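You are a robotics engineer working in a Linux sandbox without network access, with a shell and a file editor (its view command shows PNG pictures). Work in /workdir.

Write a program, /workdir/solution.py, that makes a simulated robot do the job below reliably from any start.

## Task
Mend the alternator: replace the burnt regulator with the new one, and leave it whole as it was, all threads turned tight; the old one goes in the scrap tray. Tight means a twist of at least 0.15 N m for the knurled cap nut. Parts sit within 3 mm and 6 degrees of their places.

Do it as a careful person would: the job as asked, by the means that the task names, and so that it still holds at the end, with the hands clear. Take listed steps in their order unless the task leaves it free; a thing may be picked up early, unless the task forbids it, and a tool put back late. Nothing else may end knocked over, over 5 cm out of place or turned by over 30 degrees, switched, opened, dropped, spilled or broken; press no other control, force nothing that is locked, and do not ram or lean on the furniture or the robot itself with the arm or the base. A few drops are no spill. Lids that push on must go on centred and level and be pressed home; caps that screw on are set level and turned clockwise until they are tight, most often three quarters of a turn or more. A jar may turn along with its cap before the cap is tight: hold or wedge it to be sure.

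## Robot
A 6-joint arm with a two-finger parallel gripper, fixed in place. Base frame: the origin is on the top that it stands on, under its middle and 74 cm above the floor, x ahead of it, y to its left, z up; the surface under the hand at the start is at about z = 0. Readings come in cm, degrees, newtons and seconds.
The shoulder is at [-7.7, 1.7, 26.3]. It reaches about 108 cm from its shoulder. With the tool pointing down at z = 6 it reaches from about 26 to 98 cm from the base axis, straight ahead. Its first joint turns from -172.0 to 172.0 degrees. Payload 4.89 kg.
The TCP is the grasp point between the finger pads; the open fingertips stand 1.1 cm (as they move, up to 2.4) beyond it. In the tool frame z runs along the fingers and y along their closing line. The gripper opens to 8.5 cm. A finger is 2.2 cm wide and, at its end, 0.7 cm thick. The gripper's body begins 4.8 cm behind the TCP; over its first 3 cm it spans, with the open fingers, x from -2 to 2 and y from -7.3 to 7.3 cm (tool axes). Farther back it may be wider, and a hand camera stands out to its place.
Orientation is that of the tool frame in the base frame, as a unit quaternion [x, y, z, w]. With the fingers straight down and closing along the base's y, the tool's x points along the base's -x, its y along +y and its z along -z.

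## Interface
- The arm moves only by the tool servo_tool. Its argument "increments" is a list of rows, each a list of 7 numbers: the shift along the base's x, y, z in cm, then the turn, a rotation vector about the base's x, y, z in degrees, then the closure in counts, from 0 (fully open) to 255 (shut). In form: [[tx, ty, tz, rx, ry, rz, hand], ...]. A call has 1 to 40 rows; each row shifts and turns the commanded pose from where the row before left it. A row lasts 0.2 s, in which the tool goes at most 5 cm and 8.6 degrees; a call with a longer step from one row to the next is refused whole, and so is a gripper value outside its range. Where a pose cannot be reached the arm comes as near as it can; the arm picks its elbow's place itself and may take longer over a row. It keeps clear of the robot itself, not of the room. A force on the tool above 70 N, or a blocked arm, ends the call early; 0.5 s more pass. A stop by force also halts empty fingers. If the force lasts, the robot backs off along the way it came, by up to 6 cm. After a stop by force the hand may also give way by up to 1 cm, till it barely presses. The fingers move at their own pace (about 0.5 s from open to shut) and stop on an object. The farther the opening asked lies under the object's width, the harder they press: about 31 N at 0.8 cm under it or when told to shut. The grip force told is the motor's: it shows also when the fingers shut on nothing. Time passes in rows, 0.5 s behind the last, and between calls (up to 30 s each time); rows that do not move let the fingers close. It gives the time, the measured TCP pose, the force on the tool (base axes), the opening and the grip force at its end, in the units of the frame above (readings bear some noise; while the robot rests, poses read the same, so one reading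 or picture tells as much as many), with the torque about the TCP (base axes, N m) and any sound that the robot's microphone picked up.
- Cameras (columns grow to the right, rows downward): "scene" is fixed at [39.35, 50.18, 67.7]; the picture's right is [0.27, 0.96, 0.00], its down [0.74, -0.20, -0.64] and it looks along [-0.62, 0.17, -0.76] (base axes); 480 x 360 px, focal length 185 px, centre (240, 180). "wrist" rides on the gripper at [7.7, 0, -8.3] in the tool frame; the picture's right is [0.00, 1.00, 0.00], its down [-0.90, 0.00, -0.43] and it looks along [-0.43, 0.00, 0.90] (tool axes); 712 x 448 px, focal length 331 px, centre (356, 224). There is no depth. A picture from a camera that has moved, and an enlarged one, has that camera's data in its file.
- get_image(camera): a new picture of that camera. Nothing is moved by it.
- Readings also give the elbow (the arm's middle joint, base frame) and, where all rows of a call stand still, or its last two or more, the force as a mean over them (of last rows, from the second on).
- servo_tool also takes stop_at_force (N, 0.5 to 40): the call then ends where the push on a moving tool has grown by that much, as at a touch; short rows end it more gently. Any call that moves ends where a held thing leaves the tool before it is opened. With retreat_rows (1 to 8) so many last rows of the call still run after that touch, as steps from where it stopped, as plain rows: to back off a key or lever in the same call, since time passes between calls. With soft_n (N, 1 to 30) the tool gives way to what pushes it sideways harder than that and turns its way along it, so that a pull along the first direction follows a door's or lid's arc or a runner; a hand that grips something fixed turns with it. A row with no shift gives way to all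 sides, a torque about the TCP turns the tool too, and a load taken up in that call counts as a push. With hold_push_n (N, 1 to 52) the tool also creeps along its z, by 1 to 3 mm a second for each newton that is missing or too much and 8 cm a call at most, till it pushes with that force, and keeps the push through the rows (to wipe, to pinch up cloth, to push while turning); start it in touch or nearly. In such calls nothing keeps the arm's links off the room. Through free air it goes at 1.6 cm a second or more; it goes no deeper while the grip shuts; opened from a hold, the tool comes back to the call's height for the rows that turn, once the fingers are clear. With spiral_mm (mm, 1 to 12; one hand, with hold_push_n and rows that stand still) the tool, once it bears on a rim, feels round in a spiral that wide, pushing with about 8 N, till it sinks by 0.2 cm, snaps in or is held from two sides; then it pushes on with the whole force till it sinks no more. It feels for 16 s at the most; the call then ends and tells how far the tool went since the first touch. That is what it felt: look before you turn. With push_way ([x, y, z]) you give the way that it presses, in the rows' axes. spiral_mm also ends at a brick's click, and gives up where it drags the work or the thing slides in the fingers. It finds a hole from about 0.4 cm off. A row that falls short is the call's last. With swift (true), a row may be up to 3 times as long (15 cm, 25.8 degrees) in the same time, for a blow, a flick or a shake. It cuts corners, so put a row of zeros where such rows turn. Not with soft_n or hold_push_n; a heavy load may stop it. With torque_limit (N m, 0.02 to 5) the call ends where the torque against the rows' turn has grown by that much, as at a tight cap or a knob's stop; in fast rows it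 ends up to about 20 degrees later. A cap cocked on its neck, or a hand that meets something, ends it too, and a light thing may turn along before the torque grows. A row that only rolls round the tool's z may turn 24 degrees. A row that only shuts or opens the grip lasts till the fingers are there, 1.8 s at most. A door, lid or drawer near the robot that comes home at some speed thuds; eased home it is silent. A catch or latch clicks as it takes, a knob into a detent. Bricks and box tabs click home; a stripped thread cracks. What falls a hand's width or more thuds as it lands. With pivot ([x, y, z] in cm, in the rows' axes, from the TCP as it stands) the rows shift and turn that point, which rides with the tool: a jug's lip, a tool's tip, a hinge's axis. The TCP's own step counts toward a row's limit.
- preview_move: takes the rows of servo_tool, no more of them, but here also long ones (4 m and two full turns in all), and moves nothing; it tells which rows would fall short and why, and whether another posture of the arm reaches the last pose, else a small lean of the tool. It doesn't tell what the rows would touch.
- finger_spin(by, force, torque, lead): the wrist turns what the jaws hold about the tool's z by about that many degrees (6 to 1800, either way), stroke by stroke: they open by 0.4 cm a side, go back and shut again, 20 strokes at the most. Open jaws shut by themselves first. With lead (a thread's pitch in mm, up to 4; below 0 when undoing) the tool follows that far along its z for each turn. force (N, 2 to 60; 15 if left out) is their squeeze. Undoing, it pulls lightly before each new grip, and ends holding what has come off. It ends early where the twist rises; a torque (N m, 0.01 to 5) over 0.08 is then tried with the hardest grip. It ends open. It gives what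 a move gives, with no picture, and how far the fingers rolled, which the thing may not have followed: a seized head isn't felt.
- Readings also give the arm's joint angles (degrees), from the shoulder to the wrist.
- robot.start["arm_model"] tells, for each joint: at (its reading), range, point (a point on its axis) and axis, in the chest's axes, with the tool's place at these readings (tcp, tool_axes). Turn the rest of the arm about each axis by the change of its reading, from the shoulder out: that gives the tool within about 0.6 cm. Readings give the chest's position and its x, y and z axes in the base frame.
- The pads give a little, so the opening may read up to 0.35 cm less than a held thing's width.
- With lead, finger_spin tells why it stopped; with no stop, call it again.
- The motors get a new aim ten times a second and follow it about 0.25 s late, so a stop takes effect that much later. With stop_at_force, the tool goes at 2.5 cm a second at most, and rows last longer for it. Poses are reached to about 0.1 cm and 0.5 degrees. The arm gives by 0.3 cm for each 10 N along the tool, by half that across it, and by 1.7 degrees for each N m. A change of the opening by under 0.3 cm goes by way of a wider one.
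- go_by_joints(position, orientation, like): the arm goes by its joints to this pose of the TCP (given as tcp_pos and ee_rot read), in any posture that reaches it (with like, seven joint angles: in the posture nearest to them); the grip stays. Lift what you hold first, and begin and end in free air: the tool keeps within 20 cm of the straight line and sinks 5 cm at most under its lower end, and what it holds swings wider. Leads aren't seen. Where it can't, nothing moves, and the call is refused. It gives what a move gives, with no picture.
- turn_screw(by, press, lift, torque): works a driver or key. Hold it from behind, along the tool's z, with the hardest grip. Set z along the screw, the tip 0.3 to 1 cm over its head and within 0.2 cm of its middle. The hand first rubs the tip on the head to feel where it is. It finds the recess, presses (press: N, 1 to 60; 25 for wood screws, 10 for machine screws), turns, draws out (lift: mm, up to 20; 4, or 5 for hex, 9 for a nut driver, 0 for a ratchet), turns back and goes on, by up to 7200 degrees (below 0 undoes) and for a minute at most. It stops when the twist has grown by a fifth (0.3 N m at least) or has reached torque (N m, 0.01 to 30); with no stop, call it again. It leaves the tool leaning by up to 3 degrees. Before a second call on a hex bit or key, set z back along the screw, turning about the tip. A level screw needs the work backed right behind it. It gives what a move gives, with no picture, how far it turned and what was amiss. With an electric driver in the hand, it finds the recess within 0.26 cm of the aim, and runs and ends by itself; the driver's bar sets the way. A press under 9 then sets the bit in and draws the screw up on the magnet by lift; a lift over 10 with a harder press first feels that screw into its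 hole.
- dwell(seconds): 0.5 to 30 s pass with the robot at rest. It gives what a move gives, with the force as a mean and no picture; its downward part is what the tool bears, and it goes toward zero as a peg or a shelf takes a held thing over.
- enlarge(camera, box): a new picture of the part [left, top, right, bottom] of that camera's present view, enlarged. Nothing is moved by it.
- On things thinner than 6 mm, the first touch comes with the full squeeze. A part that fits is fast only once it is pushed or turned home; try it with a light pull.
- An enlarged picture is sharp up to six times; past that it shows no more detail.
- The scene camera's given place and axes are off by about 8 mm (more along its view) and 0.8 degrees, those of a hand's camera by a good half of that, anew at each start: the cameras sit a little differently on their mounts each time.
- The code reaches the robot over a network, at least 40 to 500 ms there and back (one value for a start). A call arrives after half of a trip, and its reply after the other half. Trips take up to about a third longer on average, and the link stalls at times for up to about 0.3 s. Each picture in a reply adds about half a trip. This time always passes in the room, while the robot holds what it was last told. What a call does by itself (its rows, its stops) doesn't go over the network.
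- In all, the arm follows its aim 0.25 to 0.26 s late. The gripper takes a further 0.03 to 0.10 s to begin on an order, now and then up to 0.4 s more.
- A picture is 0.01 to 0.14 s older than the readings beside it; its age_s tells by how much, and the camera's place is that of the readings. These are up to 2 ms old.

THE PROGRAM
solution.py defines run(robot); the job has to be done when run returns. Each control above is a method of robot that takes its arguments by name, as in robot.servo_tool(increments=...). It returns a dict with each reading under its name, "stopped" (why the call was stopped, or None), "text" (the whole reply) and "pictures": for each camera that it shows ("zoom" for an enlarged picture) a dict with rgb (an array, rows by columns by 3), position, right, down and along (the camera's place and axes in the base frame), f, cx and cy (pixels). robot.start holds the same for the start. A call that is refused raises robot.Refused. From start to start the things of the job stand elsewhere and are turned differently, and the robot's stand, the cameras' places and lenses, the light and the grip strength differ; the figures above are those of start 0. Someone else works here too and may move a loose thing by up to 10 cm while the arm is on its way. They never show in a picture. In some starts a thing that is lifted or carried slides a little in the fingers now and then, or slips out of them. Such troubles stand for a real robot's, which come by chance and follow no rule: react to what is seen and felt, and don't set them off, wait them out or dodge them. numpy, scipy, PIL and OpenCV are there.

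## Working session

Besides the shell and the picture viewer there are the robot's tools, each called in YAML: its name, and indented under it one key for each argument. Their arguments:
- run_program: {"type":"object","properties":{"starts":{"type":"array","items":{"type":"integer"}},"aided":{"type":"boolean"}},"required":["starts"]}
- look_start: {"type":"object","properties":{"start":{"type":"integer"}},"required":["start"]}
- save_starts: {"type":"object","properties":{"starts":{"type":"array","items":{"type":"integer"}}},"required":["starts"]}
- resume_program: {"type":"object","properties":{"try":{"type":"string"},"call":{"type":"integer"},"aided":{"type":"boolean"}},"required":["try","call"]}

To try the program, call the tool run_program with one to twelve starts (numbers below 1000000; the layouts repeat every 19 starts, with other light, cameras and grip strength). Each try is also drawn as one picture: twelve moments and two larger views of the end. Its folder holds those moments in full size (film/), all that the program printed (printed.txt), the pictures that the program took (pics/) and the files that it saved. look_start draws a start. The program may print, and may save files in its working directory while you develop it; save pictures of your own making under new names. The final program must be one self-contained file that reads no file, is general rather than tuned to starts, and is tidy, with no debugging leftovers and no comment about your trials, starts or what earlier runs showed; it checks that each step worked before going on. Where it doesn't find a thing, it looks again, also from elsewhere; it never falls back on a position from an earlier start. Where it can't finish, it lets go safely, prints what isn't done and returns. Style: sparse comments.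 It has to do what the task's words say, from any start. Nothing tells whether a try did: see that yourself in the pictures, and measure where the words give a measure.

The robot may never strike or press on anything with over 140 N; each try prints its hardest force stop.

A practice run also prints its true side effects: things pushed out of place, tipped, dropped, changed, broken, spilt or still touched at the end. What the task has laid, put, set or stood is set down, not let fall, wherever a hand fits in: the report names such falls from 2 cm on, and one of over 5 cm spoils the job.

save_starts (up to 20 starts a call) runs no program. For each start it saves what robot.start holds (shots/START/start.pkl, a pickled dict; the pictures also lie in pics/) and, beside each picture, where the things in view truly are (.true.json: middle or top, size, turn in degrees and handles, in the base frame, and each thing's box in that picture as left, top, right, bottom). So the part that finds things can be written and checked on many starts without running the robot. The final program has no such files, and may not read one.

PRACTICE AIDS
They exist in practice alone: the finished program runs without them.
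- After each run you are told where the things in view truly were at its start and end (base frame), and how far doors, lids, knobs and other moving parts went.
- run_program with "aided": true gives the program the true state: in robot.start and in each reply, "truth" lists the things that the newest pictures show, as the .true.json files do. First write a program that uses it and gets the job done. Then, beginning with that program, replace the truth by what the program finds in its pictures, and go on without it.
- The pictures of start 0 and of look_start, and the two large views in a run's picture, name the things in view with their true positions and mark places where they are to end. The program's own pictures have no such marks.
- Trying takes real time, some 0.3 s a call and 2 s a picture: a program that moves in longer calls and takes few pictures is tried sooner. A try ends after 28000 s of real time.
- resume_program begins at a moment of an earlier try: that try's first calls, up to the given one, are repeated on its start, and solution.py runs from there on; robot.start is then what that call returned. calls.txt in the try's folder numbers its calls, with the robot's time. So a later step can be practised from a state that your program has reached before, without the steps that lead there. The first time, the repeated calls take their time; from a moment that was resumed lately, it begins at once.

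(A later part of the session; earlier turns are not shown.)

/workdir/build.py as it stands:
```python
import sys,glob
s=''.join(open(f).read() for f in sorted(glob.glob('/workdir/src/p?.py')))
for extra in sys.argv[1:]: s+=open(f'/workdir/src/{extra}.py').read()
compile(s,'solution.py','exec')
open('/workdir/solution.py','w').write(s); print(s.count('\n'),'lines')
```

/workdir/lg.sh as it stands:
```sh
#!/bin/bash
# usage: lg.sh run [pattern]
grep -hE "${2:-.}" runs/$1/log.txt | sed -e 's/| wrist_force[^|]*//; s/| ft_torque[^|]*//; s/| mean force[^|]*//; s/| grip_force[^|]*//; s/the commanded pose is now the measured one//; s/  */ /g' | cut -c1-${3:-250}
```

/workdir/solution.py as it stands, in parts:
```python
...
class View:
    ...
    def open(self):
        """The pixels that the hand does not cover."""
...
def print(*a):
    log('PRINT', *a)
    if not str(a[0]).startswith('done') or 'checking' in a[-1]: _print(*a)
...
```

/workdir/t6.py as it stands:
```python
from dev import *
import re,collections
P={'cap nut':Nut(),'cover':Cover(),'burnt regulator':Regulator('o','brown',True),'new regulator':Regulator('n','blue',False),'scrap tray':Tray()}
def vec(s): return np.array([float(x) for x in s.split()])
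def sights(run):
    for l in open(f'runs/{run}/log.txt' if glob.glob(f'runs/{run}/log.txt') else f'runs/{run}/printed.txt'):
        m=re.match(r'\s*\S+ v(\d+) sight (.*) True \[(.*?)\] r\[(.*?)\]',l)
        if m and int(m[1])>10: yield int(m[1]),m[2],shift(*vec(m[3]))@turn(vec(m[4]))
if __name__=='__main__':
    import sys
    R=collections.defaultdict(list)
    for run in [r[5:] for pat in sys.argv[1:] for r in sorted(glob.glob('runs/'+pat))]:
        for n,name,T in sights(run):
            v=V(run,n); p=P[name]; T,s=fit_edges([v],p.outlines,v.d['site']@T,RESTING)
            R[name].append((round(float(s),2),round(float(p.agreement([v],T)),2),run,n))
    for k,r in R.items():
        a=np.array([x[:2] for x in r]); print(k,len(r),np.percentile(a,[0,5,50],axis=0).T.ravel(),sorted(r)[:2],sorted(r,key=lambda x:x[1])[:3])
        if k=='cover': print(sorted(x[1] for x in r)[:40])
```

```bash
cd /workdir && for s in 212 215 219 221; do echo == $s; grep -n "looking again" runs/035_start$s/log.txt | cut -d: -f1 | while read n; do sed -n "$((n-3)),$((n+9))p" runs/035_start$s/log.txt | sed -e 's/| wrist_force[^|]*//; s/| ft_torque[^|]*//; s/| mean force[^|]*//; s/| grip_force[^|]*//; s/the commanded pose is now the measured one//; s/  */ /g' | cut -c1-220; echo ..; done; done
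```

```text
== 212
 422.2 > finger_spin {'by': -1800, 'lead': -1.0, 'force': 30} tcp_pos: [16.48, 51.12, 17.95] | gripper_width: 2.14 | fingers rolled: -540.0 | strokes: 4 | stopped: it has come off its thread and is still held
 464.2 v18 hold cap nut [0.03 0. 0.07] r[-0.2 -0.3 -0. ] w 2.14 [0.94] at [ 4.15 -0.01 15.23] r[ 0.4 -0.3 -171.5] T[ 4.1 0. 16. ] y179 t1
 467.1 > servo_tool {} tcp_pos: [30.88, 52.49, 21.48] | gripper_width: 0.01 | heard: thud | stopped in row 13: the held thing left the tool; 
 470.8 PRINT a part slipped out of the fingers; looking again
 479.6 v19 sight cap nut False [ 5.5 -14.39 0. ] r[ 0. 0. 122.9] [0.0] T[ 8.51 -9.79 1.1 ] y72 t90
 479.6 v20 sight cap nut False [ 5.5 -14.39 0. ] r[ 0. 0. 122.9] [0.0, 1.0, 0.36] T[ 8.51 -9.79 1.1 ] y72 t90
 507.8 v24 examine cap nut [ 8.6 -9.8 0.8] True [ 9.3 -10.08 1.06] r[-14.2 -89.2 -14.2] c [ 8.54 -9.83 1.06] [0.0, 0.96, 0.86, 0.46, 0.51, 0.39, 0.31, 0.27] T[ 8.51 -9.79 1.1 ] y72 t90
 507.8 pinch flaw 21.8 up [ 0.97 -0.26 0. ] lean 15
 516.8 v25 sight cap nut True [ 9.24 -10. 1.06] r[-15. -89.1 -15. ] [0.98] T[ 8.51 -9.79 1.1 ] y72 t90
 522.5 v26 hold cap nut [ 0.12 -0. 0.03] r[ 0. -0.2 0.1] w 2.17 [1.0] at [ 9.3 -10.09 1.06] r[-15. -89.1 -15. ] T[ 8.61 -9.79 1.1 ] y50 t90
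 534.5 v27 hold cap nut [ 0.12 -0. 0.03] r[ 0. -0.2 0.1] w 2.17 [1.0, 1.0] at [ 9.88 -15.4 4.46] r[ 0. -90.7 23.4] T[ 9.12 -15.59 4.5 ] y104 t90
 540.9 lower left 0.02 off [ 0.01 -0.05 -0. ] r[ 0.2 -0.1 0.1] F [0.6, 0.2, 0.2] touch True
 548.0 v28 sight cap nut True [ 9.83 -15.65 1.06] r[ 0.5 -90.9 24. ] [0.76] T[ 9.12 -15.89 1.1 ] y106 t90
..
== 215
 195.9 > finger_spin {'by': -1800, 'lead': -1.0, 'force': 30} tcp_pos: [32.83, -21.44, 17.72] | gripper_width: 2.17 | fingers rolled: -540.0 | strokes: 4 | stopped: it has come off its thread and is still held
 239.1 v13 hold cap nut [ 0.09 0.02 -0.06] r[ 0. -0.3 0.2] w 2.17 [0.96] at [-4.19 -0.03 15.13] r[-0.2 0.2 29.4] T[-4.19 0.01 15.9 ] y40 t1
 245.4 > servo_tool {} tcp_pos: [31.47, -36.59, 14.68] | gripper_width: 0.0 | heard: thud | stopped in row 8: the held thing left the tool; 
 247.6 PRINT a part slipped out of the fingers; looking again
 255.4 v14 sight cap nut True [ -6.03 -16.27 0. ] r[ 0. 0. -0.1] [0.28, 0.99] T[ -6.02 -16.29 0.8 ] y-31 t0
 270.5 v17 examine cap nut [ -6. -16.3 0.8] True [ -6.02 -16.29 0. ] r[-0. 0. 76.4] c [ -6.02 -16.29 0.8 ] [0.93, 0.93, 0.56, 0.63, 0.42, 0.36, 0.36, 0.43] T[ -6.02 -16.29 0.8 ] y-31 t0
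 279.3 v18 sight cap nut True [ -6.02 -16.28 0. ] r[-0. 0. 76.4] [0.99] T[ -6.02 -16.29 0.8 ] y-31 t0
 284.6 v19 hold cap nut [ 0.08 0.01 -0.07] r[ 0.1 -0.1 -0.1] w 2.16 [0.98] at [ -5.97 -16.23 0.01] r[ 0. 0. 76.4] T[ -6.02 -16.29 0.8 ] y-31 t0
 290.2 v20 hold cap nut [ 0.07 0.01 -0.07] r[ 0.1 -0.1 -0.1] w 2.16 [0.99, 0.97] at [ -6.09 -16.79 3.52] r[-0. 0. 89.8] T[ -6.12 -16.79 4.3 ] y-18 t0
 295.9 lower left -0.00 off [-0.05 -0.02 -0. ] r[-0.1 -0.1 -0.1] F [-0.2, -0.6, 0.8] touch True
 302.3 v21 sight cap nut True [ -6.15 -16.98 0. ] r[ 0. 0. 89.9] [0.99] T[ -6.22 -16.99 0.8 ] y-18 t0
 308.9 v22 sight cap nut True [ 4.2 0. 14.12] r[ 0. 0. -0.] [0.94, 0.95, 0.95] T[ 4.21 -0.01 14.9 ] y0 t0
 314.4 v23 sight cap nut True [ 4.2 0. 14.06] r[ 0. 0. -0.] [1.0, 1.0, 1.0] T[ 4.21 -0.01 14.9 ] y0 t0
..
 686.5 v46 sight cover True [ 15.73 -20.97 0. ] r[ 0. 0. -0.4] [0.98] T[ 15.77 -20.93 2.7 ] y-1 t0
 692.7 v47 hold cover [ 0.02 -0. -0. ] r[-0.1 -0.1 0.3] w 2.41 [0.96] at [ 15.73 -20.98 -0.01] r[ 0.1 -0. -0.4] T[ 15.77 -21.03 2.7 ] y-1 t0
 699.4 > servo_tool {} tcp_pos: [48.21, -31.48, 23.15] | gripper_width: 0.0 | heard: thud | stopped in row 9: the held thing left the tool; 
 701.8 PRINT a part slipped out of the fingers; looking again
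 708.6 v48 sight cover True [ 14.19 -17.97 0. ] r[ 0. 0. -2.] [0.1, 0.0, 0.94, 0.96] T[ 14.28 -18.02 2.7 ] y-2 t0
 723.0 v51 examine cover [ 14.2 -18. 1.6] True [ 14.22 -17.98 0. ] r[ 0. -0. -2.8] c [ 14.22 -17.98 1.55] [0.89, 0.71, 0.85, 0.69, 0.84, 0.9, 0.85, 0.66] T[ 14.28 -18.02 2.7 ] y-2 t0
 732.9 v52 sight cover True [ 14.21 -17.96 0. ] r[ 0. -0. -3.1] [0.78] T[ 14.28 -18.02 2.7 ] y-2 t0
 739.1 v53 hold cover [ 0.02 0. -0.03] r[0. 0. 0.7] w 2.39 [0.76] at [ 14.26 -17.89 0.03] r[-0.1 -0. -4. ] T[ 14.28 -17.92 2.7 ] y-2 t0
 752.4 v54 hold cover [ 0.02 0. -0.02] r[0.1 0.1 0.5] w 2.39 [0.9, 0.89] at [-0.04 0.09 15.94] r[0.1 0.2 0.3] T[ 0.01 0.1 18.5 ] y2 t0
 762.8 lower left 0.48 off [ 0.09 -0.03 0.48] r[-0. -0.1 -0. ] F [0.0, 0.5, 0.1] touch True
 764.9 lower left 0.02 off [ 0.06 -0.07 0.02] r[-0. 0. -0.] F [0.5, 1.0, 0.9] touch True
 771.6 v55 sight cover True [ 0. -0.08 11. ] r[ 0. 0. -0.3] [0.92] T[ 0.01 -0.1 13.7 ] y0 t0
 771.6 PRINT done: fitting the cover
..
 782.1 v57 sight cap nut True [ -6.17 -17.02 0. ] r[ 0. 0. 89.9] [0.98] T[ -6.22 -16.99 0.8 ] y-18 t0
 789.2 v58 hold cap nut [ 0.02 -0. 0.13] r[-0.1 -0.1 0.2] w 2.18 [0.96] at [ -6.13 -16.97 -0. ] r[ 0. 0. 89.3] T[ -6.22 -16.99 0.8 ] y-17 t0
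 791.9 > servo_tool {} tcp_pos: [30.86, -38.5, 18.58] | gripper_width: 0.0 | heard: thud | stopped in row 12: the held thing left the tool; 
 795.1 PRINT a part slipped out of the fingers; looking again
 803.2 v59 sight cap nut True [ -6.29 -16.89 0. ] r[ 0. 0. 89.3] [0.95] T[ -6.32 -16.89 0.8 ] y-10 t0
 817.1 v62 examine cap nut [ -6.3 -16.9 0.8] True [ -6.31 -16.88 0. ] r[ 0. 0. 57.3] c [ -6.31 -16.88 0.8 ] [0.94, 0.94, 0.57, 0.53, 0.47, 0.58, 0.48, 0.41] T[ -6.32 -16.89 0.8 ] y-10 t0
 824.6 v63 sight cap nut True [ -6.3 -16.87 0. ] r[ 0. 0. 57.3] [1.0] T[ -6.32 -16.89 0.8 ] y-10 t0
 830.9 v64 hold cap nut [ 0.13 -0. -0.13] r[ 0.1 -0.1 -0.2] w 2.17 [0.93] at [ -6.37 -16.93 0.03] r[ 0. -0. 57.8] T[ -6.32 -16.89 0.8 ] y-10 t0
 842.4 v65 hold cap nut [ 0.13 0.02 -0.13] r[ 0.1 -0.1 -0.2] w 2.17 [0.95, 0.91] at [-4.15 -0.02 16.28] r[ 0. -0.2 90.1] T[-4.09 0.01 17. ] y22 t0
 848.8 lower left 0.07 off [-0.06 0.04 0.07] r[-0.2 -0. 0.2] F [0.6, 0.1, -0.7] touch True
 855.0 v66 sight cap nut True [-4.2 -0. 14.65] r[ 0. 0. -0.] [0.99, 0.99, 0.98] T[-4.19 0.01 15.5 ] y22 t0
 859.0 v67 sight cap nut True [-4.2 -0. 14.68] r[ 0. 0. -0.] [0.96, 0.92, 0.92] T[-4.19 0.01 15.5 ] y22 t0
 865.0 > finger_spin {'by': 1800, 'lead': 1.0, 'force': 35, 'torque': 0.16} tcp_pos: [32.81, -21.5, 16.87] | gripper_width: 3.29 | fingers rolled: 1170.0 | strokes: 7
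..
== 219
 466.6 v21 sight cover True [-0.02 -0. 11. ] r[ 0. 0. -0.1] [1.0] T[-0. 0.02 13.7 ] y0 t0
 471.9 v22 sight cover True [-0.01 0.03 11. ] r[ 0. 0. -0.1] [0.98] T[-0. 0.02 13.7 ] y0 t0
 476.6 v23 hold cover [-0.01 -0.01 -0.13] r[-0.1 -0. -0.2] w 2.39 [0.99] at [-0.03 0.01 11.02] r[ 0. -0.1 0. ] T[-0. 0.02 13.7 ] y0 t0
 488.0 PRINT the cover does not sit in the fingers as it should; looking again
 496.6 v26 sight cover True [-3.56 19.68 0. ] r[ 0. 0. 25.8] [0.24, 0.2, 0.25, 0.13, 0.98] T[-3.54 19.71 2.7 ] y26 t0
 512.1 v29 examine cover [-3.6 19.7 1.6] True [-3.53 19.68 0. ] r[ 0. -0. 25.7] c [-3.53 19.68 1.55] [0.97, 0.97, 0.91, 0.77, 0.92, 0.76, 0.92, 0.75] T[-3.54 19.71 2.7 ] y26 t0
 527.1 v30 sight cover True [-3.52 19.67 0. ] r[ 0. -0. 26.2] [0.98] T[-3.54 19.71 2.7 ] y26 t0
 532.5 v31 hold cover [ 0.03 0. -0.04] r[ 0.2 0.1 -0.9] w 2.39 [0.95] at [-3.55 19.66 0.01] r[ 0. 0.5 26.9] T[-3.54 19.61 2.7 ] y26 t0
 538.0 v32 hold cover [ 0.03 0. -0.04] r[ 0.2 0.1 -1. ] w 2.39 [0.99, 1.0] at [-3.41 19.66 3.52] r[-0.2 -0.1 30.3] T[-3.44 19.71 6.1 ] y29 t0
 543.3 lower left 0.04 off [-0.04 0.01 0.04] r[-0.1 0.3 -0.2] F [0.3, -0.2, 0.8] touch True
 549.2 v33 sight cover True [-3.51 19.7 0. ] r[ 0. 0. 28.9] [0.98] T[-3.54 19.71 2.7 ] y29 t0
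 549.2 PRINT done: taking off the cover
 553.9 v34 sight burnt regulator True [-0.03 -2.86 11. ] r[ 0. 0. -0.] [0.98] T[ 0. -2.58 12.1 ] y0 t0
..
== 221
 210.0 > finger_spin {'by': -1800, 'lead': -1.0, 'force': 30} tcp_pos: [38.37, 15.03, 17.75] | gripper_width: 2.2 | fingers rolled: -360.0 | strokes: 3 | stopped: it has come off its thread and is still held
 240.2 v14 hold cap nut [ 0.12 0. -0.06] r[-0.1 -0.2 0.1] w 2.2 [0.97] at [-4.23 -0.11 15.16] r[ 0.2 0.5 49.3] T[-4.25 -0.04 15.9 ] y54 t1
 250.4 v15 hold cap nut [ 0.11 -0. -0.06] r[-0.1 -0.2 0.1] w 2.2 [0.98, 0.97] at [ -5.52 -14.98 3.52] r[ 0.1 -0. -15. ] T[ -5.49 -14.96 4.3 ] y-10 t0
 253.9 PRINT a part slipped out of the fingers; looking again
 259.6 v16 sight cap nut True [ -5.7 -14.34 0. ] r[ 0. 0. -45.1] [0.97, 0.96] T[ -5.7 -14.32 0.8 ] y-14 t0
 277.2 v19 examine cap nut [ -5.7 -14.3 0.8] True [ -5.69 -14.31 0. ] r[ -0. -0. 154.8] c [ -5.69 -14.31 0.8 ] [0.98, 0.99, 0.59, 0.43, 0.5, 0.44, 0.42, 0.42] T[ -5.7 -14.32 0.8 ] y-14 t0
 284.4 v20 sight cap nut False [ -5.69 -14.31 0. ] r[ -0. -0. 154.8] [0.98, 0.98] T[ -5.7 -14.32 0.8 ] y-14 t0
 284.4 v21 sight cap nut True [ -5.67 -14.3 0. ] r[ -0. -0. 154.8] [1.0] T[ -5.7 -14.32 0.8 ] y-14 t0
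 290.7 v22 hold cap nut [ 0.01 -0.01 0.08] r[-0. 0.1 -0. ] w 2.16 [0.94] at [ -5.64 -14.33 -0. ] r[ 0. -0. 154.8] T[ -5.7 -14.32 0.8 ] y-14 t0
 296.0 v23 hold cap nut [ 0.01 -0.01 0.08] r[-0. 0.1 -0. ] w 2.16 [0.96, 0.95] at [ -5.39 -14.98 3.47] r[ -0. -0.2 164.8] T[ -5.42 -15.03 4.3 ] y-4 t0
 301.9 lower left -0.01 off [-0.1 0.03 -0.01] r[-0.1 -0. -0.1] F [1.1, -0.2, 0.8] touch True
 308.7 v24 sight cap nut True [ -5.42 -15.12 0. ] r[ 0. 0. 164.9] [0.96] T[ -5.42 -15.17 0.8 ] y-4 t0
 314.0 v25 sight cap nut True [ 4.2 0. 14.1] r[0. 0. 0.] [0.97, 0.99, 0.99] T[ 4.17 0.01 14.9 ] y0 t0
..
```

```bash
cd /workdir && python3 t6.py '035_*' 2>&1 | tail -30; for s in $(seq 210 221); do echo -n "$s: "; ./lg.sh 035_start$s "by': 60" 300 | sed -E "s/.*'torque': ([0-9.]+).*rolled: ([0-9.]+).*strokes: ([0-9]+)(.*rose)?.*/\1:\2\4/; s/ \| stopped.*/*/" | tr '\n' ' '; echo; done
```

```text
scrap tray 38 [0.8   0.837 0.96  0.87  0.889 0.96 ] [(0.8, 1.0, '035_start221', 11), (0.82, 1.0, '035_start210', 11)] [(0.88, 0.87, '035_start213', 29), (0.94, 0.88, '035_start221', 38), (0.84, 0.89, '035_start215', 35)]
cap nut 202 [0.77  0.901 0.985 0.85  0.94  0.96 ] [(0.77, 0.95, '035_start212', 28), (0.81, 0.94, '035_start219', 62)] [(1.0, 0.85, '035_start220', 56), (1.0, 0.86, '035_start220', 16), (0.98, 0.9, '035_start215', 18)]
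cover 76 [0.74  0.823 0.98  0.93  0.93  0.94 ] [(0.74, 0.93, '035_start214', 38), (0.79, 0.94, '035_start215', 52)] [(0.92, 0.93, '035_start213', 21), (0.9, 0.93, '035_start213', 22), (0.94, 0.93, '035_start213', 25)]
[0.93, 0.93, 0.93, 0.93, 0.93, 0.93, 0.93, 0.93, 0.93, 0.93, 0.93, 0.93, 0.93, 0.93, 0.93, 0.93, 0.93, 0.93, 0.94, 0.94, 0.94, 0.94, 0.94, 0.94, 0.94, 0.94, 0.94, 0.94, 0.94, 0.94, 0.94, 0.94, 0.94, 0.94, 0.94, 0.94, 0.94, 0.94, 0.94, 0.94]
burnt regulator 48 [0.83  0.844 0.935 0.89  0.9   0.94 ] [(0.83, 0.89, '035_start211', 27), (0.84, 0.91, '035_start214', 27)] [(0.83, 0.89, '035_start211', 27), (0.93, 0.9, '035_start213', 26), (0.93, 0.9, '035_start213', 27)]
new regulator 38 [0.92  0.939 0.96  0.95  0.95  0.965] [(0.92, 0.97, '035_start216', 33), (0.93, 0.96, '035_start218', 37)] [(0.96, 0.95, '035_start210', 38), (0.97, 0.95, '035_start213', 33), (0.95, 0.95, '035_start214', 37)]
210: 0.23:2.0* 0.23:2.0* 
211: 0.23:2.0* 0.23:1.0* 
212: 0.23:36.0* 0.23:60.0 0.2:2.0* 
213: 0.23:2.0* 0.23:2.0* 
214: 0.23:2.0* 0.23:2.0* 
215: 0.23:2.0* 0.23:2.0* 
216: 0.23:1.0* 0.23:2.0* 
217: 0.23:2.0* 0.23:60.0 0.2:2.0* 
218: 0.23:2.0* 0.23:2.0* 
219: 0.23:2.0* 0.23:2.0* 
220: 0.23:2.0* 0.23:1.0* 
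221: 0.23:2.0* 0.23:2.0* 
```

```bash
cd /workdir && python3 build.py && python3 - <<'E'
import ast,re,collections
s=open('/workdir/solution.py').read()
t=ast.parse(s)
names=collections.Counter(re.findall(r'[A-Za-z_]\w*',s))
defs=set()
for n in ast.walk(t):
    if isinstance(n,(ast.FunctionDef,ast.ClassDef)): defs.add(n.name)
    if isinstance(n,ast.Name) and isinstance(n.ctx,ast.Store): defs.add(n.id)
    if isinstance(n,ast.Attribute) and isinstance(n.ctx,ast.Store): defs.add(n.attr)
    if isinstance(n,ast.alias): defs.add(n.asname or n.name)
print('once:',[d for d in defs if names[d]<2])
for f in ast.walk(t):
    if isinstance(f,ast.FunctionDef):
        used={n.id for n in ast.walk(f) if isinstance(n,ast.Name) and isinstance(n.ctx,ast.Load)}
        st={n.id for n in ast.walk(f) if isinstance(n,ast.Name) and isinstance(n.ctx,ast.Store)}|{a.arg for a in f.args.args}
        u=st-used-{'self','_'}
        if u: print(f.name,u)
loads={n.attr for n in ast.walk(t) if isinstance(n,ast.Attribute) and isinstance(n.ctx,ast.Load)}
print('attrs never read',{n.attr for n in ast.walk(t) if isinstance(n,ast.Attribute) and isinstance(n.ctx,ast.Store)}-loads)
print(max(map(len,s.split('\n'))))
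E
grep -nE "truth|open\(|pickle|DEV|print\(|#" solution.py
```

```text
1628 lines
once: ['run']
agreement {'views', 'T'}
traces {'view', 'floor'}
guesses {'floor'}
guesses {'floor'}
traces {'floor'}
act {'tight'}
attrs never read set()
129
31:# ---------------------------------------------------------------- geometry
128:# ---------------------------------------------------------------- the arm
281:                # The commanded pose is not reported; the readings scatter about it.
340:# ---------------------------------------------------------------- pictures
406:    def open(self):
630:# ---------------------------------------------------------------- the parts
632:# The alternator's frame: x along its studs, y toward the B+ tube, z up from the bench.
990:# ---------------------------------------------------------------- the bench
1082:# ---------------------------------------------------------------- the job
1107:    # ---- getting about
1165:    # ---- looking
1182:                print(f"{trouble}; looking again")
1335:    # ---- handling
1544:    # ---- the steps
1556:                print(f"{trouble}; looking again")
1622:            print("done:", steps.pop(0)[0])
1624:        print(f"stopped: {trouble}\nnot done: {', '.join(name for name, _ in steps)}")
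```

run_program:
  starts: [222,223,224,225,226,227,228,305,344,383,422,461]

```text
start 222: the program ran to its end; ended at 1056 s after 316 calls; force stops 0; side effects: none; picture: runs/036_start222/film.png
truly, at the start (base frame, cm): regulator middle [23.6, 56.6, 1.1], turned -57.0 degrees; alternator cover middle [11.5, 47.0, 13.7], turned 90.0 degrees; knurled cap nut middle [11.5, 42.8, 14.9], turned 90.0 degrees; knurled cap nut middle [11.5, 51.2, 14.9], turned 90.0 degrees; alt scrap top [9.4, 70.6, 0.4], turned 109.0 degrees; leaflet middle [-21.0, 76.1, 13.3], turned 77.0 degrees; work gloves middle [-29.4, 31.2, 1.3], turned 82.0 degrees
truly, at the end (base frame, cm): alternator cover middle [11.5, 47.0, 13.7], turned 90.0 degrees; knurled cap nut middle [11.5, 42.8, 14.9], turned 104.0 degrees; knurled cap nut middle [11.5, 51.2, 14.9], turned 22.0 degrees; burnt regulator middle [9.0, 70.6, 1.5], turned 79.0 degrees; alt scrap top [9.4, 70.6, 0.4], turned 109.0 degrees; scrap tray middle [9.4, 70.6, 1.4], turned 109.0 degrees; leaflet middle [-21.0, 76.1, 13.3], turned 77.0 degrees
done: finding the things
done: taking off the cap nuts
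done: taking off the cover
done: putting the burnt regulator in the scrap tray
done: fitting the new regulator
done: fitting the cover
done: tightening the cap nuts
done: checking the scrap tray

start 223: the program ran to its end; ended at 1037 s after 306 calls; force stops 0; side effects: none; picture: runs/036_start223/film.png
truly, at the start (base frame, cm): regulator middle [61.7, -36.5, 1.1], turned -156.0 degrees; alternator cover middle [37.0, -21.5, 13.7], turned 0.0 degrees; knurled cap nut middle [32.8, -21.5, 14.9], turned 0.0 degrees; knurled cap nut middle [41.2, -21.5, 14.9], turned 0.0 degrees; alt scrap top [60.3, -13.7, 0.4], turned -4.0 degrees; leaflet middle [60.0, 10.3, 13.3], turned 1.0 degrees; scrap tray middle [60.3, -13.7, 1.4], turned -4.0 degrees
truly, at the end (base frame, cm): alternator cover middle [37.0, -21.5, 13.7], turned 0.0 degrees; knurled cap nut middle [32.8, -21.5, 14.9], turned -7.0 degrees; knurled cap nut middle [41.2, -21.5, 14.9], turned 151.0 degrees; burnt regulator middle [60.2, -13.4, 1.5], turned 26.0 degrees; alt scrap top [60.3, -13.7, 0.4], turned -4.0 degrees; scrap tray middle [60.3, -13.7, 1.4], turned -4.0 degrees; leaflet middle [60.0, 10.3, 13.3], turned 1.0 degrees
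done: finding the things
done: taking off the cap nuts
done: taking off the cover
done: putting the burnt regulator in the scrap tray
done: fitting the new regulator
done: fitting the cover
done: tightening the cap nuts
done: checking the scrap tray

start 224: the program ran to its end; ended at 1101 s after 347 calls; force stops 0; side effects: none; picture: runs/036_start224/film.png
truly, at the start (base frame, cm): regulator middle [19.1, 61.1, 1.1], turned -20.0 degrees; alternator cover middle [11.5, 47.0, 13.7], turned 90.0 degrees; knurled cap nut middle [11.5, 42.8, 14.9], turned 90.0 degrees; knurled cap nut middle [11.5, 51.2, 14.9], turned 90.0 degrees; alt scrap top [8.0, 65.3, 0.4], turned 64.0 degrees; scrap tray middle [8.0, 65.3, 1.4], turned 64.0 degrees
truly, at the end (base frame, cm): alternator cover middle [11.5, 47.0, 13.7], turned 90.0 degrees; knurled cap nut middle [11.5, 42.8, 14.9], turned 109.0 degrees; knurled cap nut middle [11.5, 51.2, 14.9], turned 39.0 degrees; burnt regulator middle [7.6, 65.3, 1.5], turned 94.0 degrees; alt scrap top [8.0, 65.3, 0.4], turned 64.0 degrees; scrap tray middle [8.0, 65.3, 1.4], turned 64.0 degrees; leaflet middle [-14.5, 83.1, 13.3], turned 78.0 degrees
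done: finding the things
done: taking off the cap nuts
done: taking off the cover
done: putting the burnt regulator in the scrap tray
done: fitting the new regulator
done: fitting the cover
done: tightening the cap nuts
done: checking the scrap tray

start 225: the program ran to its end; ended at 1089 s after 346 calls; force stops 0; side effects: none; picture: runs/036_start225/film.png
truly, at the start (base frame, cm): regulator middle [18.0, -63.8, 1.1], turned -141.0 degrees; alternator cover middle [23.5, -52.0, 13.7], turned -90.0 degrees; knurled cap nut middle [23.5, -47.8, 14.9], turned -90.0 degrees; knurled cap nut middle [23.5, -56.2, 14.9], turned -90.0 degrees; alt scrap top [7.7, -73.2, 0.4], turned -79.0 degrees; scrap tray middle [7.7, -73.2, 1.4], turned -79.0 degrees
truly, at the end (base frame, cm): alternator cover middle [23.5, -51.9, 13.7], turned -91.0 degrees; knurled cap nut middle [23.5, -47.8, 14.9], turned -32.0 degrees; knurled cap nut middle [23.5, -56.2, 14.9], turned 121.0 degrees; burnt regulator middle [8.2, -74.1, 1.5], turned -109.0 degrees; alt scrap top [7.7, -73.2, 0.4], turned -79.0 degrees; scrap tray middle [7.7, -73.2, 1.4], turned -79.0 degrees; leaflet middle [45.4, -77.1, 13.3], turned -92.0 degrees
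done: finding the things
done: taking off the cap nuts
done: taking off the cover
done: putting the burnt regulator in the scrap tray
done: fitting the new regulator
done: fitting the cover
done: tightening the cap nuts
done: checking the scrap tray

start 226: the program ran to its end; ended at 1194 s after 311 calls; force stops 0; side effects: none; picture: runs/036_start226/film.png
truly, at the start (base frame, cm): regulator middle [30.8, 60.5, 1.1], turned -30.0 degrees; alternator cover middle [16.5, 52.0, 13.7], turned 90.0 degrees; knurled cap nut middle [16.5, 47.8, 14.9], turned 90.0 degrees; knurled cap nut middle [16.5, 56.2, 14.9], turned 90.0 degrees; alt scrap top [16.2, 76.2, 0.4], turned 6.0 degrees; leaflet middle [-14.4, 76.5, 13.3], turned 82.0 degrees; work gloves middle [-24.4, 36.2, 1.3], turned 82.0 degrees
truly, at the end (base frame, cm): alternator cover middle [16.5, 52.0, 13.7], turned 89.0 degrees; knurled cap nut middle [16.5, 47.8, 14.9], turned 115.0 degrees; knurled cap nut middle [16.5, 56.2, 14.9], turned 149.0 degrees; burnt regulator middle [16.0, 75.9, 1.5], turned 156.0 degrees; alt scrap top [16.2, 76.2, 0.4], turned 6.0 degrees; scrap tray middle [16.2, 76.2, 1.4], turned 6.0 degrees; leaflet middle [-14.4, 76.5, 13.3], turned 82.0 degrees
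done: finding the things
done: taking off the cap nuts
done: taking off the cover
done: putting the burnt regulator in the scrap tray
done: fitting the new regulator
done: fitting the cover
done: tightening the cap nuts
done: checking the scrap tray

start 227: the program ran to its end; ended at 1125 s after 367 calls; force stops 0; side effects: none; picture: runs/036_start227/film.png
truly, at the start (base frame, cm): regulator middle [24.3, 70.3, 1.1], turned -46.0 degrees; alternator cover middle [16.5, 47.0, 13.7], turned 90.0 degrees; knurled cap nut middle [16.5, 42.8, 14.9], turned 90.0 degrees; knurled cap nut middle [16.5, 51.2, 14.9], turned 90.0 degrees; alt scrap top [11.8, 64.7, 0.4], turned -127.0 degrees; leaflet middle [-13.0, 77.2, 13.3], turned 88.0 degrees; scrap tray middle [11.8, 64.7, 1.4], turned -127.0 degrees
truly, at the end (base frame, cm): alternator cover middle [16.5, 47.1, 13.7], turned 90.0 degrees; knurled cap nut middle [16.5, 42.8, 14.9], turned 110.0 degrees; knurled cap nut middle [16.5, 51.2, 14.9], turned 155.0 degrees; burnt regulator middle [11.5, 64.8, 1.5], turned 84.0 degrees; alt scrap top [11.8, 64.7, 0.4], turned -127.0 degrees; scrap tray middle [11.8, 64.7, 1.4], turned -127.0 degrees; leaflet middle [-13.0, 77.2, 13.3], turned 88.0 degrees
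done: finding the things
done: taking off the cap nuts
done: taking off the cover
done: putting the burnt regulator in the scrap tray
the new regulator does not sit in the fingers as it should; looking again
done: fitting the new regulator
done: fitting the cover
done: tightening the cap nuts
done: checking the scrap tray

start 228: the program ran to its end; ended at 1145 s after 316 calls; force stops 0; side effects: none; picture: runs/036_start228/film.png
truly, at the start (base frame, cm): regulator middle [32.4, 60.0, 1.1], turned 71.0 degrees; alternator cover middle [21.5, 52.0, 13.7], turned 90.0 degrees; knurled cap nut middle [21.5, 47.8, 14.9], turned 90.0 degrees; knurled cap nut middle [21.5, 56.2, 14.9], turned 90.0 degrees; alt scrap top [23.9, 83.6, 0.4], turned 69.0 degrees; work gloves middle [-19.4, 36.2, 1.3], turned 82.0 degrees
truly, at the end (base frame, cm): alternator cover middle [21.4, 52.1, 13.7], turned 89.0 degrees; burnt regulator middle [23.5, 83.5, 1.5], turned 99.0 degrees; alt scrap top [23.9, 83.6, 0.4], turned 69.0 degrees; scrap tray middle [23.9, 83.6, 1.4], turned 69.0 degrees; leaflet middle [1.9, 86.7, 13.3], turned 99.0 degrees
done: finding the things
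done: taking off the cap nuts
done: taking off the cover
done: putting the burnt regulator in the scrap tray
done: fitting the new regulator
done: fitting the cover
done: tightening the cap nuts
done: checking the scrap tray

start 305: the program ran to its end; ended at 1113 s after 332 calls; force stops 0; side effects: none; picture: runs/036_start305/film.png
truly, at the start (base frame, cm): regulator middle [45.2, 34.3, 1.1], turned 27.0 degrees; alternator cover middle [37.8, 21.6, 13.7], turned 45.0 degrees; knurled cap nut middle [34.9, 18.6, 14.9], turned 45.0 degrees; knurled cap nut middle [40.8, 24.5, 14.9], turned 45.0 degrees; alt scrap top [67.1, 33.1, 0.4], turned 55.0 degrees
truly, at the end (base frame, cm): alternator cover middle [37.8, 21.6, 13.7], turned 45.0 degrees; knurled cap nut middle [34.9, 18.6, 14.9], turned 66.0 degrees; knurled cap nut middle [40.8, 24.5, 14.9], turned 159.0 degrees; burnt regulator middle [67.1, 33.4, 1.5], turned 25.0 degrees; alt scrap top [67.1, 33.1, 0.4], turned 55.0 degrees; scrap tray middle [67.1, 33.1, 1.4], turned 55.0 degrees
done: finding the things
done: taking off the cap nuts
done: taking off the cover
done: putting the burnt regulator in the scrap tray
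done: fitting the new regulator
done: fitting the cover
done: tightening the cap nuts
done: checking the scrap tray

start 344: the program ran to its end; ended at 1086 s after 317 calls; force stops 0; side effects: none; picture: runs/036_start344/film.png
truly, at the start (base frame, cm): regulator middle [8.4, 68.4, 1.1], turned 48.0 degrees; alternator cover middle [16.5, 52.0, 13.7], turned 90.0 degrees; knurled cap nut middle [16.5, 47.8, 14.9], turned 90.0 degrees; knurled cap nut middle [16.5, 56.2, 14.9], turned 90.0 degrees; alt scrap top [20.0, 75.8, 0.4], turned 157.0 degrees
truly, at the end (base frame, cm): alternator cover middle [16.5, 51.9, 13.7], turned 89.0 degrees; knurled cap nut middle [16.5, 47.8, 14.9], turned 110.0 degrees; knurled cap nut middle [16.5, 56.2, 14.9], turned 159.0 degrees; burnt regulator middle [19.7, 75.6, 1.5], turned 126.0 degrees; alt scrap top [20.0, 75.8, 0.4], turned 157.0 degrees; scrap tray middle [20.0, 75.8, 1.4], turned 157.0 degrees; leaflet middle [-14.9, 81.9, 13.3], turned 93.0 degrees
done: finding the things
done: taking off the cap nuts
done: taking off the cover
done: putting the burnt regulator in the scrap tray
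done: fitting the new regulator
done: fitting the cover
done: tightening the cap nuts
done: checking the scrap tray

start 383: the program ran to its end; ended at 1177 s after 310 calls; force stops 0; side effects: none; picture: runs/036_start383/film.png
truly, at the start (base frame, cm): regulator middle [13.2, 61.4, 1.1], turned 52.0 degrees; alternator cover middle [16.5, 47.0, 13.7], turned 90.0 degrees; knurled cap nut middle [16.5, 42.8, 14.9], turned 90.0 degrees; knurled cap nut middle [16.5, 51.2, 14.9], turned 90.0 degrees; alt scrap top [27.4, 73.1, 0.4], turned 59.0 degrees
truly, at the end (base frame, cm): alternator cover middle [16.5, 47.1, 13.7], turned 90.0 degrees; knurled cap nut middle [16.5, 42.8, 14.9], turned 110.0 degrees; knurled cap nut middle [16.5, 51.2, 14.9], turned -177.0 degrees; burnt regulator middle [27.1, 73.1, 1.5], turned 90.0 degrees; alt scrap top [27.4, 73.1, 0.4], turned 59.0 degrees; scrap tray middle [27.4, 73.1, 1.4], turned 59.0 degrees; leaflet middle [-10.9, 79.8, 13.3], turned 79.0 degrees
done: finding the things
done: taking off the cap nuts
done: taking off the cover
done: putting the burnt regulator in the scrap tray
done: fitting the new regulator
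done: fitting the cover
done: tightening the cap nuts
done: checking the scrap tray

start 422: the program ran to its end; ended at 1124 s after 333 calls; force stops 0; side effects: none; picture: runs/036_start422/film.png
truly, at the start (base frame, cm): regulator middle [26.6, -65.3, 1.1], turned -154.0 degrees; alternator cover middle [23.5, -52.0, 13.7], turned -90.0 degrees; knurled cap nut middle [23.5, -47.8, 14.9], turned -90.0 degrees; knurled cap nut middle [23.5, -56.2, 14.9], turned -90.0 degrees; alt scrap top [13.5, -81.2, 0.4], turned -78.0 degrees
truly, at the end (base frame, cm): alternator cover middle [23.5, -52.1, 13.7], turned -90.0 degrees; knurled cap nut middle [23.5, -47.8, 14.9], turned -40.0 degrees; knurled cap nut middle [23.5, -56.2, 14.9], turned 119.0 degrees; burnt regulator middle [13.8, -81.4, 1.5], turned -108.0 degrees; alt scrap top [13.5, -81.2, 0.4], turned -78.0 degrees; scrap tray middle [13.5, -81.2, 1.4], turned -78.0 degrees
done: finding the things
done: taking off the cap nuts
done: taking off the cover
done: putting the burnt regulator in the scrap tray
done: fitting the new regulator
done: fitting the cover
done: tightening the cap nuts
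done: checking the scrap tray

start 461: the program ran to its end; ended at 1068 s after 303 calls; force stops 0; side effects: none; picture: runs/036_start461/film.png
truly, at the start (base frame, cm): regulator middle [35.2, 74.8, 1.1], turned -155.0 degrees; alternator cover middle [21.5, 52.0, 13.7], turned 90.0 degrees; knurled cap nut middle [21.5, 47.8, 14.9], turned 90.0 degrees; knurled cap nut middle [21.5, 56.2, 14.9], turned 90.0 degrees; alt scrap top [23.6, 77.2, 0.4], turned 74.0 degrees; leaflet middle [0.3, 78.3, 13.3], turned 90.0 degrees; scrap tray middle [23.6, 77.2, 1.4], turned 74.0 degrees
truly, at the end (base frame, cm): alternator cover middle [21.5, 52.1, 13.7], turned 90.0 degrees; knurled cap nut middle [21.5, 47.8, 14.9], turned -41.0 degrees; knurled cap nut middle [21.5, 56.2, 14.9], turned -109.0 degrees; burnt regulator middle [23.3, 77.1, 1.5], turned 104.0 degrees; alt scrap top [23.6, 77.2, 0.4], turned 74.0 degrees; scrap tray middle [23.6, 77.2, 1.4], turned 74.0 degrees; leaflet middle [0.3, 78.3, 13.3], turned 90.0 degrees
done: finding the things
done: taking off the cap nuts
done: taking off the cover
done: putting the burnt regulator in the scrap tray
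done: fitting the new regulator
done: fitting the cover
done: tightening the cap nuts
done: checking the scrap tray
```

```bash
cd /workdir; cp solution.py tmp/solution_036.py; ls runs/036_start228 runs/036_start228/pics | head -90; tail -45 runs/036_start228/calls.txt | cut -c1-220
```

```text
runs/036_start228:
calls.txt
film
film.png
pics
printed.txt
solution.py

runs/036_start228/pics:
000_scene.json
000_scene.png
000_wrist.json
000_wrist.png
001_scene.json
001_scene.png
002_wrist.json
002_wrist.png
009_wrist.json
009_wrist.png
012_wrist.json
012_wrist.png
014_wrist.json
014_wrist.png
017_wrist.json
017_wrist.png
019_wrist.json
019_wrist.png
023_wrist.json
023_wrist.png
026_wrist.json
026_wrist.png
028_wrist.json
028_wrist.png
031_wrist.json
031_wrist.png
036_zoom.json
036_zoom.png
042_zoom.json
042_zoom.png
051_zoom.json
051_zoom.png
057_zoom.json
057_zoom.png
067_zoom.json
067_zoom.png
073_zoom.json
073_zoom.png
078_zoom.json
078_zoom.png
087_zoom.json
087_zoom.png
092_zoom.json
092_zoom.png
101_zoom.json
101_zoom.png
106_zoom.json
106_zoom.png
111_zoom.json
111_zoom.png
115_zoom.json
115_zoom.png
122_zoom.json
122_zoom.png
131_zoom.json
131_zoom.png
135_zoom.json
135_zoom.png
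140_zoom.json
140_zoom.png
147_zoom.json
147_zoom.png
153_zoom.json
153_zoom.png
158_zoom.json
158_zoom.png
169_zoom.json
169_zoom.png
173_zoom.json
173_zoom.png
177_zoom.json
177_zoom.png
182_zoom.json
182_zoom.png
187_zoom.json
187_zoom.png
194_zoom.json
194_zoom.png
202_zoom.json
202_zoom.png
207_zoom.json
272 934.0 s enlarge
273 935.8 s servo_tool
274 938.2 s servo_tool
275 939.5 s servo_tool
276 939.8 s enlarge
277 942.5 s servo_tool
278 942.8 s preview_move
279 946.5 s servo_tool
280 949.9 s servo_tool
281 951.9 s servo_tool
282 952.9 s servo_tool
283 953.2 s enlarge
284 954.4 s servo_tool
285 957.7 s servo_tool
286 958.9 s servo_tool
287 960.9 s servo_tool
288 961.2 s preview_move
289 962.9 s servo_tool
290 964.7 s servo_tool
291 965.1 s enlarge
292 965.6 s preview_move
293 966.7 s servo_tool
294 968.5 s servo_tool
295 969.5 s servo_tool
296 969.8 s enlarge
297 971.6 s servo_tool
298 974.0 s servo_tool
299 1035.8 s finger_spin
300 1111.5 s finger_spin
301 1113.0 s servo_tool
302 1114.0 s servo_tool
303 1126.3 s finger_spin
304 1126.7 s preview_move
305 1128.5 s servo_tool
306 1130.3 s servo_tool
307 1130.6 s enlarge
308 1131.2 s preview_move
309 1134.8 s servo_tool
310 1137.0 s servo_tool
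311 1137.4 s enlarge
312 1138.0 s preview_move
313 1140.0 s servo_tool
314 1141.6 s servo_tool
315 1141.9 s enlarge
316 1144.5 s servo_tool
```

View /workdir/runs/036_start228/film.png

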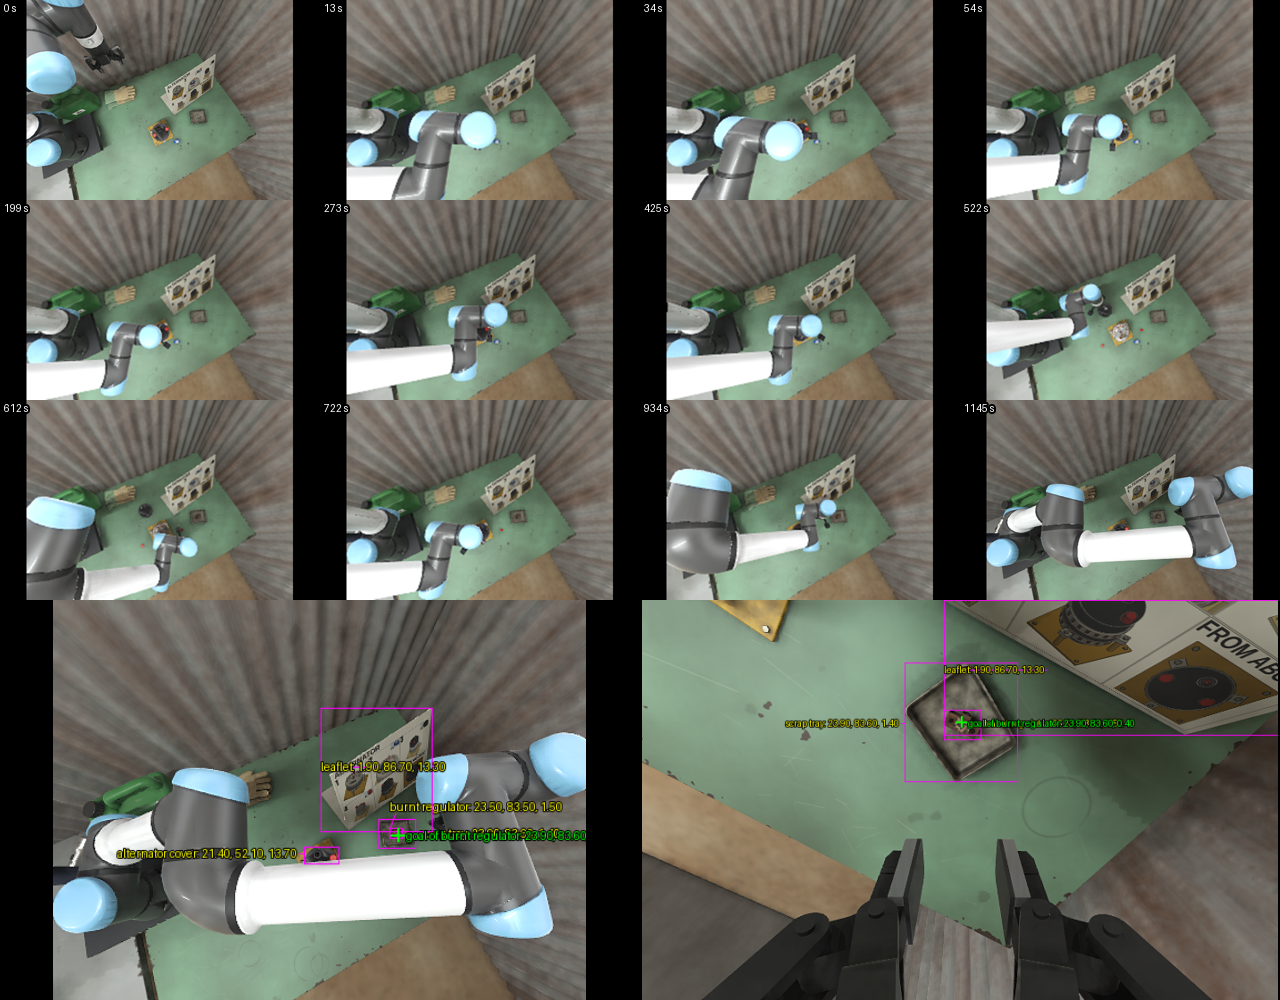

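```bash
cd /workdir && cat > verify.py <<'E'
import sys,glob,json,os,cv2,numpy as np
def blue(im):
    b,g,r=[im[...,k].astype(float) for k in range(3)]
    return ((b>1.4*r)&(b>1.15*g)&(b-r>15)).mean()
tiles=[]
for d in sorted(glob.glob(f'runs/{sys.argv[1]}_*')):
    calls=[l.split() for l in open(d+'/calls.txt') if l[0].isdigit()]
    pics={int(os.path.basename(p)[:3]):p for p in sorted(glob.glob(d+'/pics/*_zoom.png'))}
    spins=[int(c[0]) for c in calls if c[-1]=='finger_spin']
    after=sorted({min(n for n in pics if n>s) for s in spins})
    lastblue=[n for n in pics if blue(cv2.imread(pics[n]))>0.03][-1]
    row=[]
    for n in [lastblue]+after[-2:]:
        im=cv2.resize(cv2.imread(pics[n]),(300,189),interpolation=cv2.INTER_AREA)
        cv2.putText(im,f'{d.split("start")[1]}:{n}',(3,14),0,0.5,(0,255,255),1); row.append(im)
    tiles.append(np.hstack(row))
cv2.imwrite(f'tmp/verify_{sys.argv[1]}.png',np.vstack([np.hstack(tiles[i:i+2]) for i in range(0,len(tiles),2)]))
E
python3 verify.py 036
```

```text
(no output)
```

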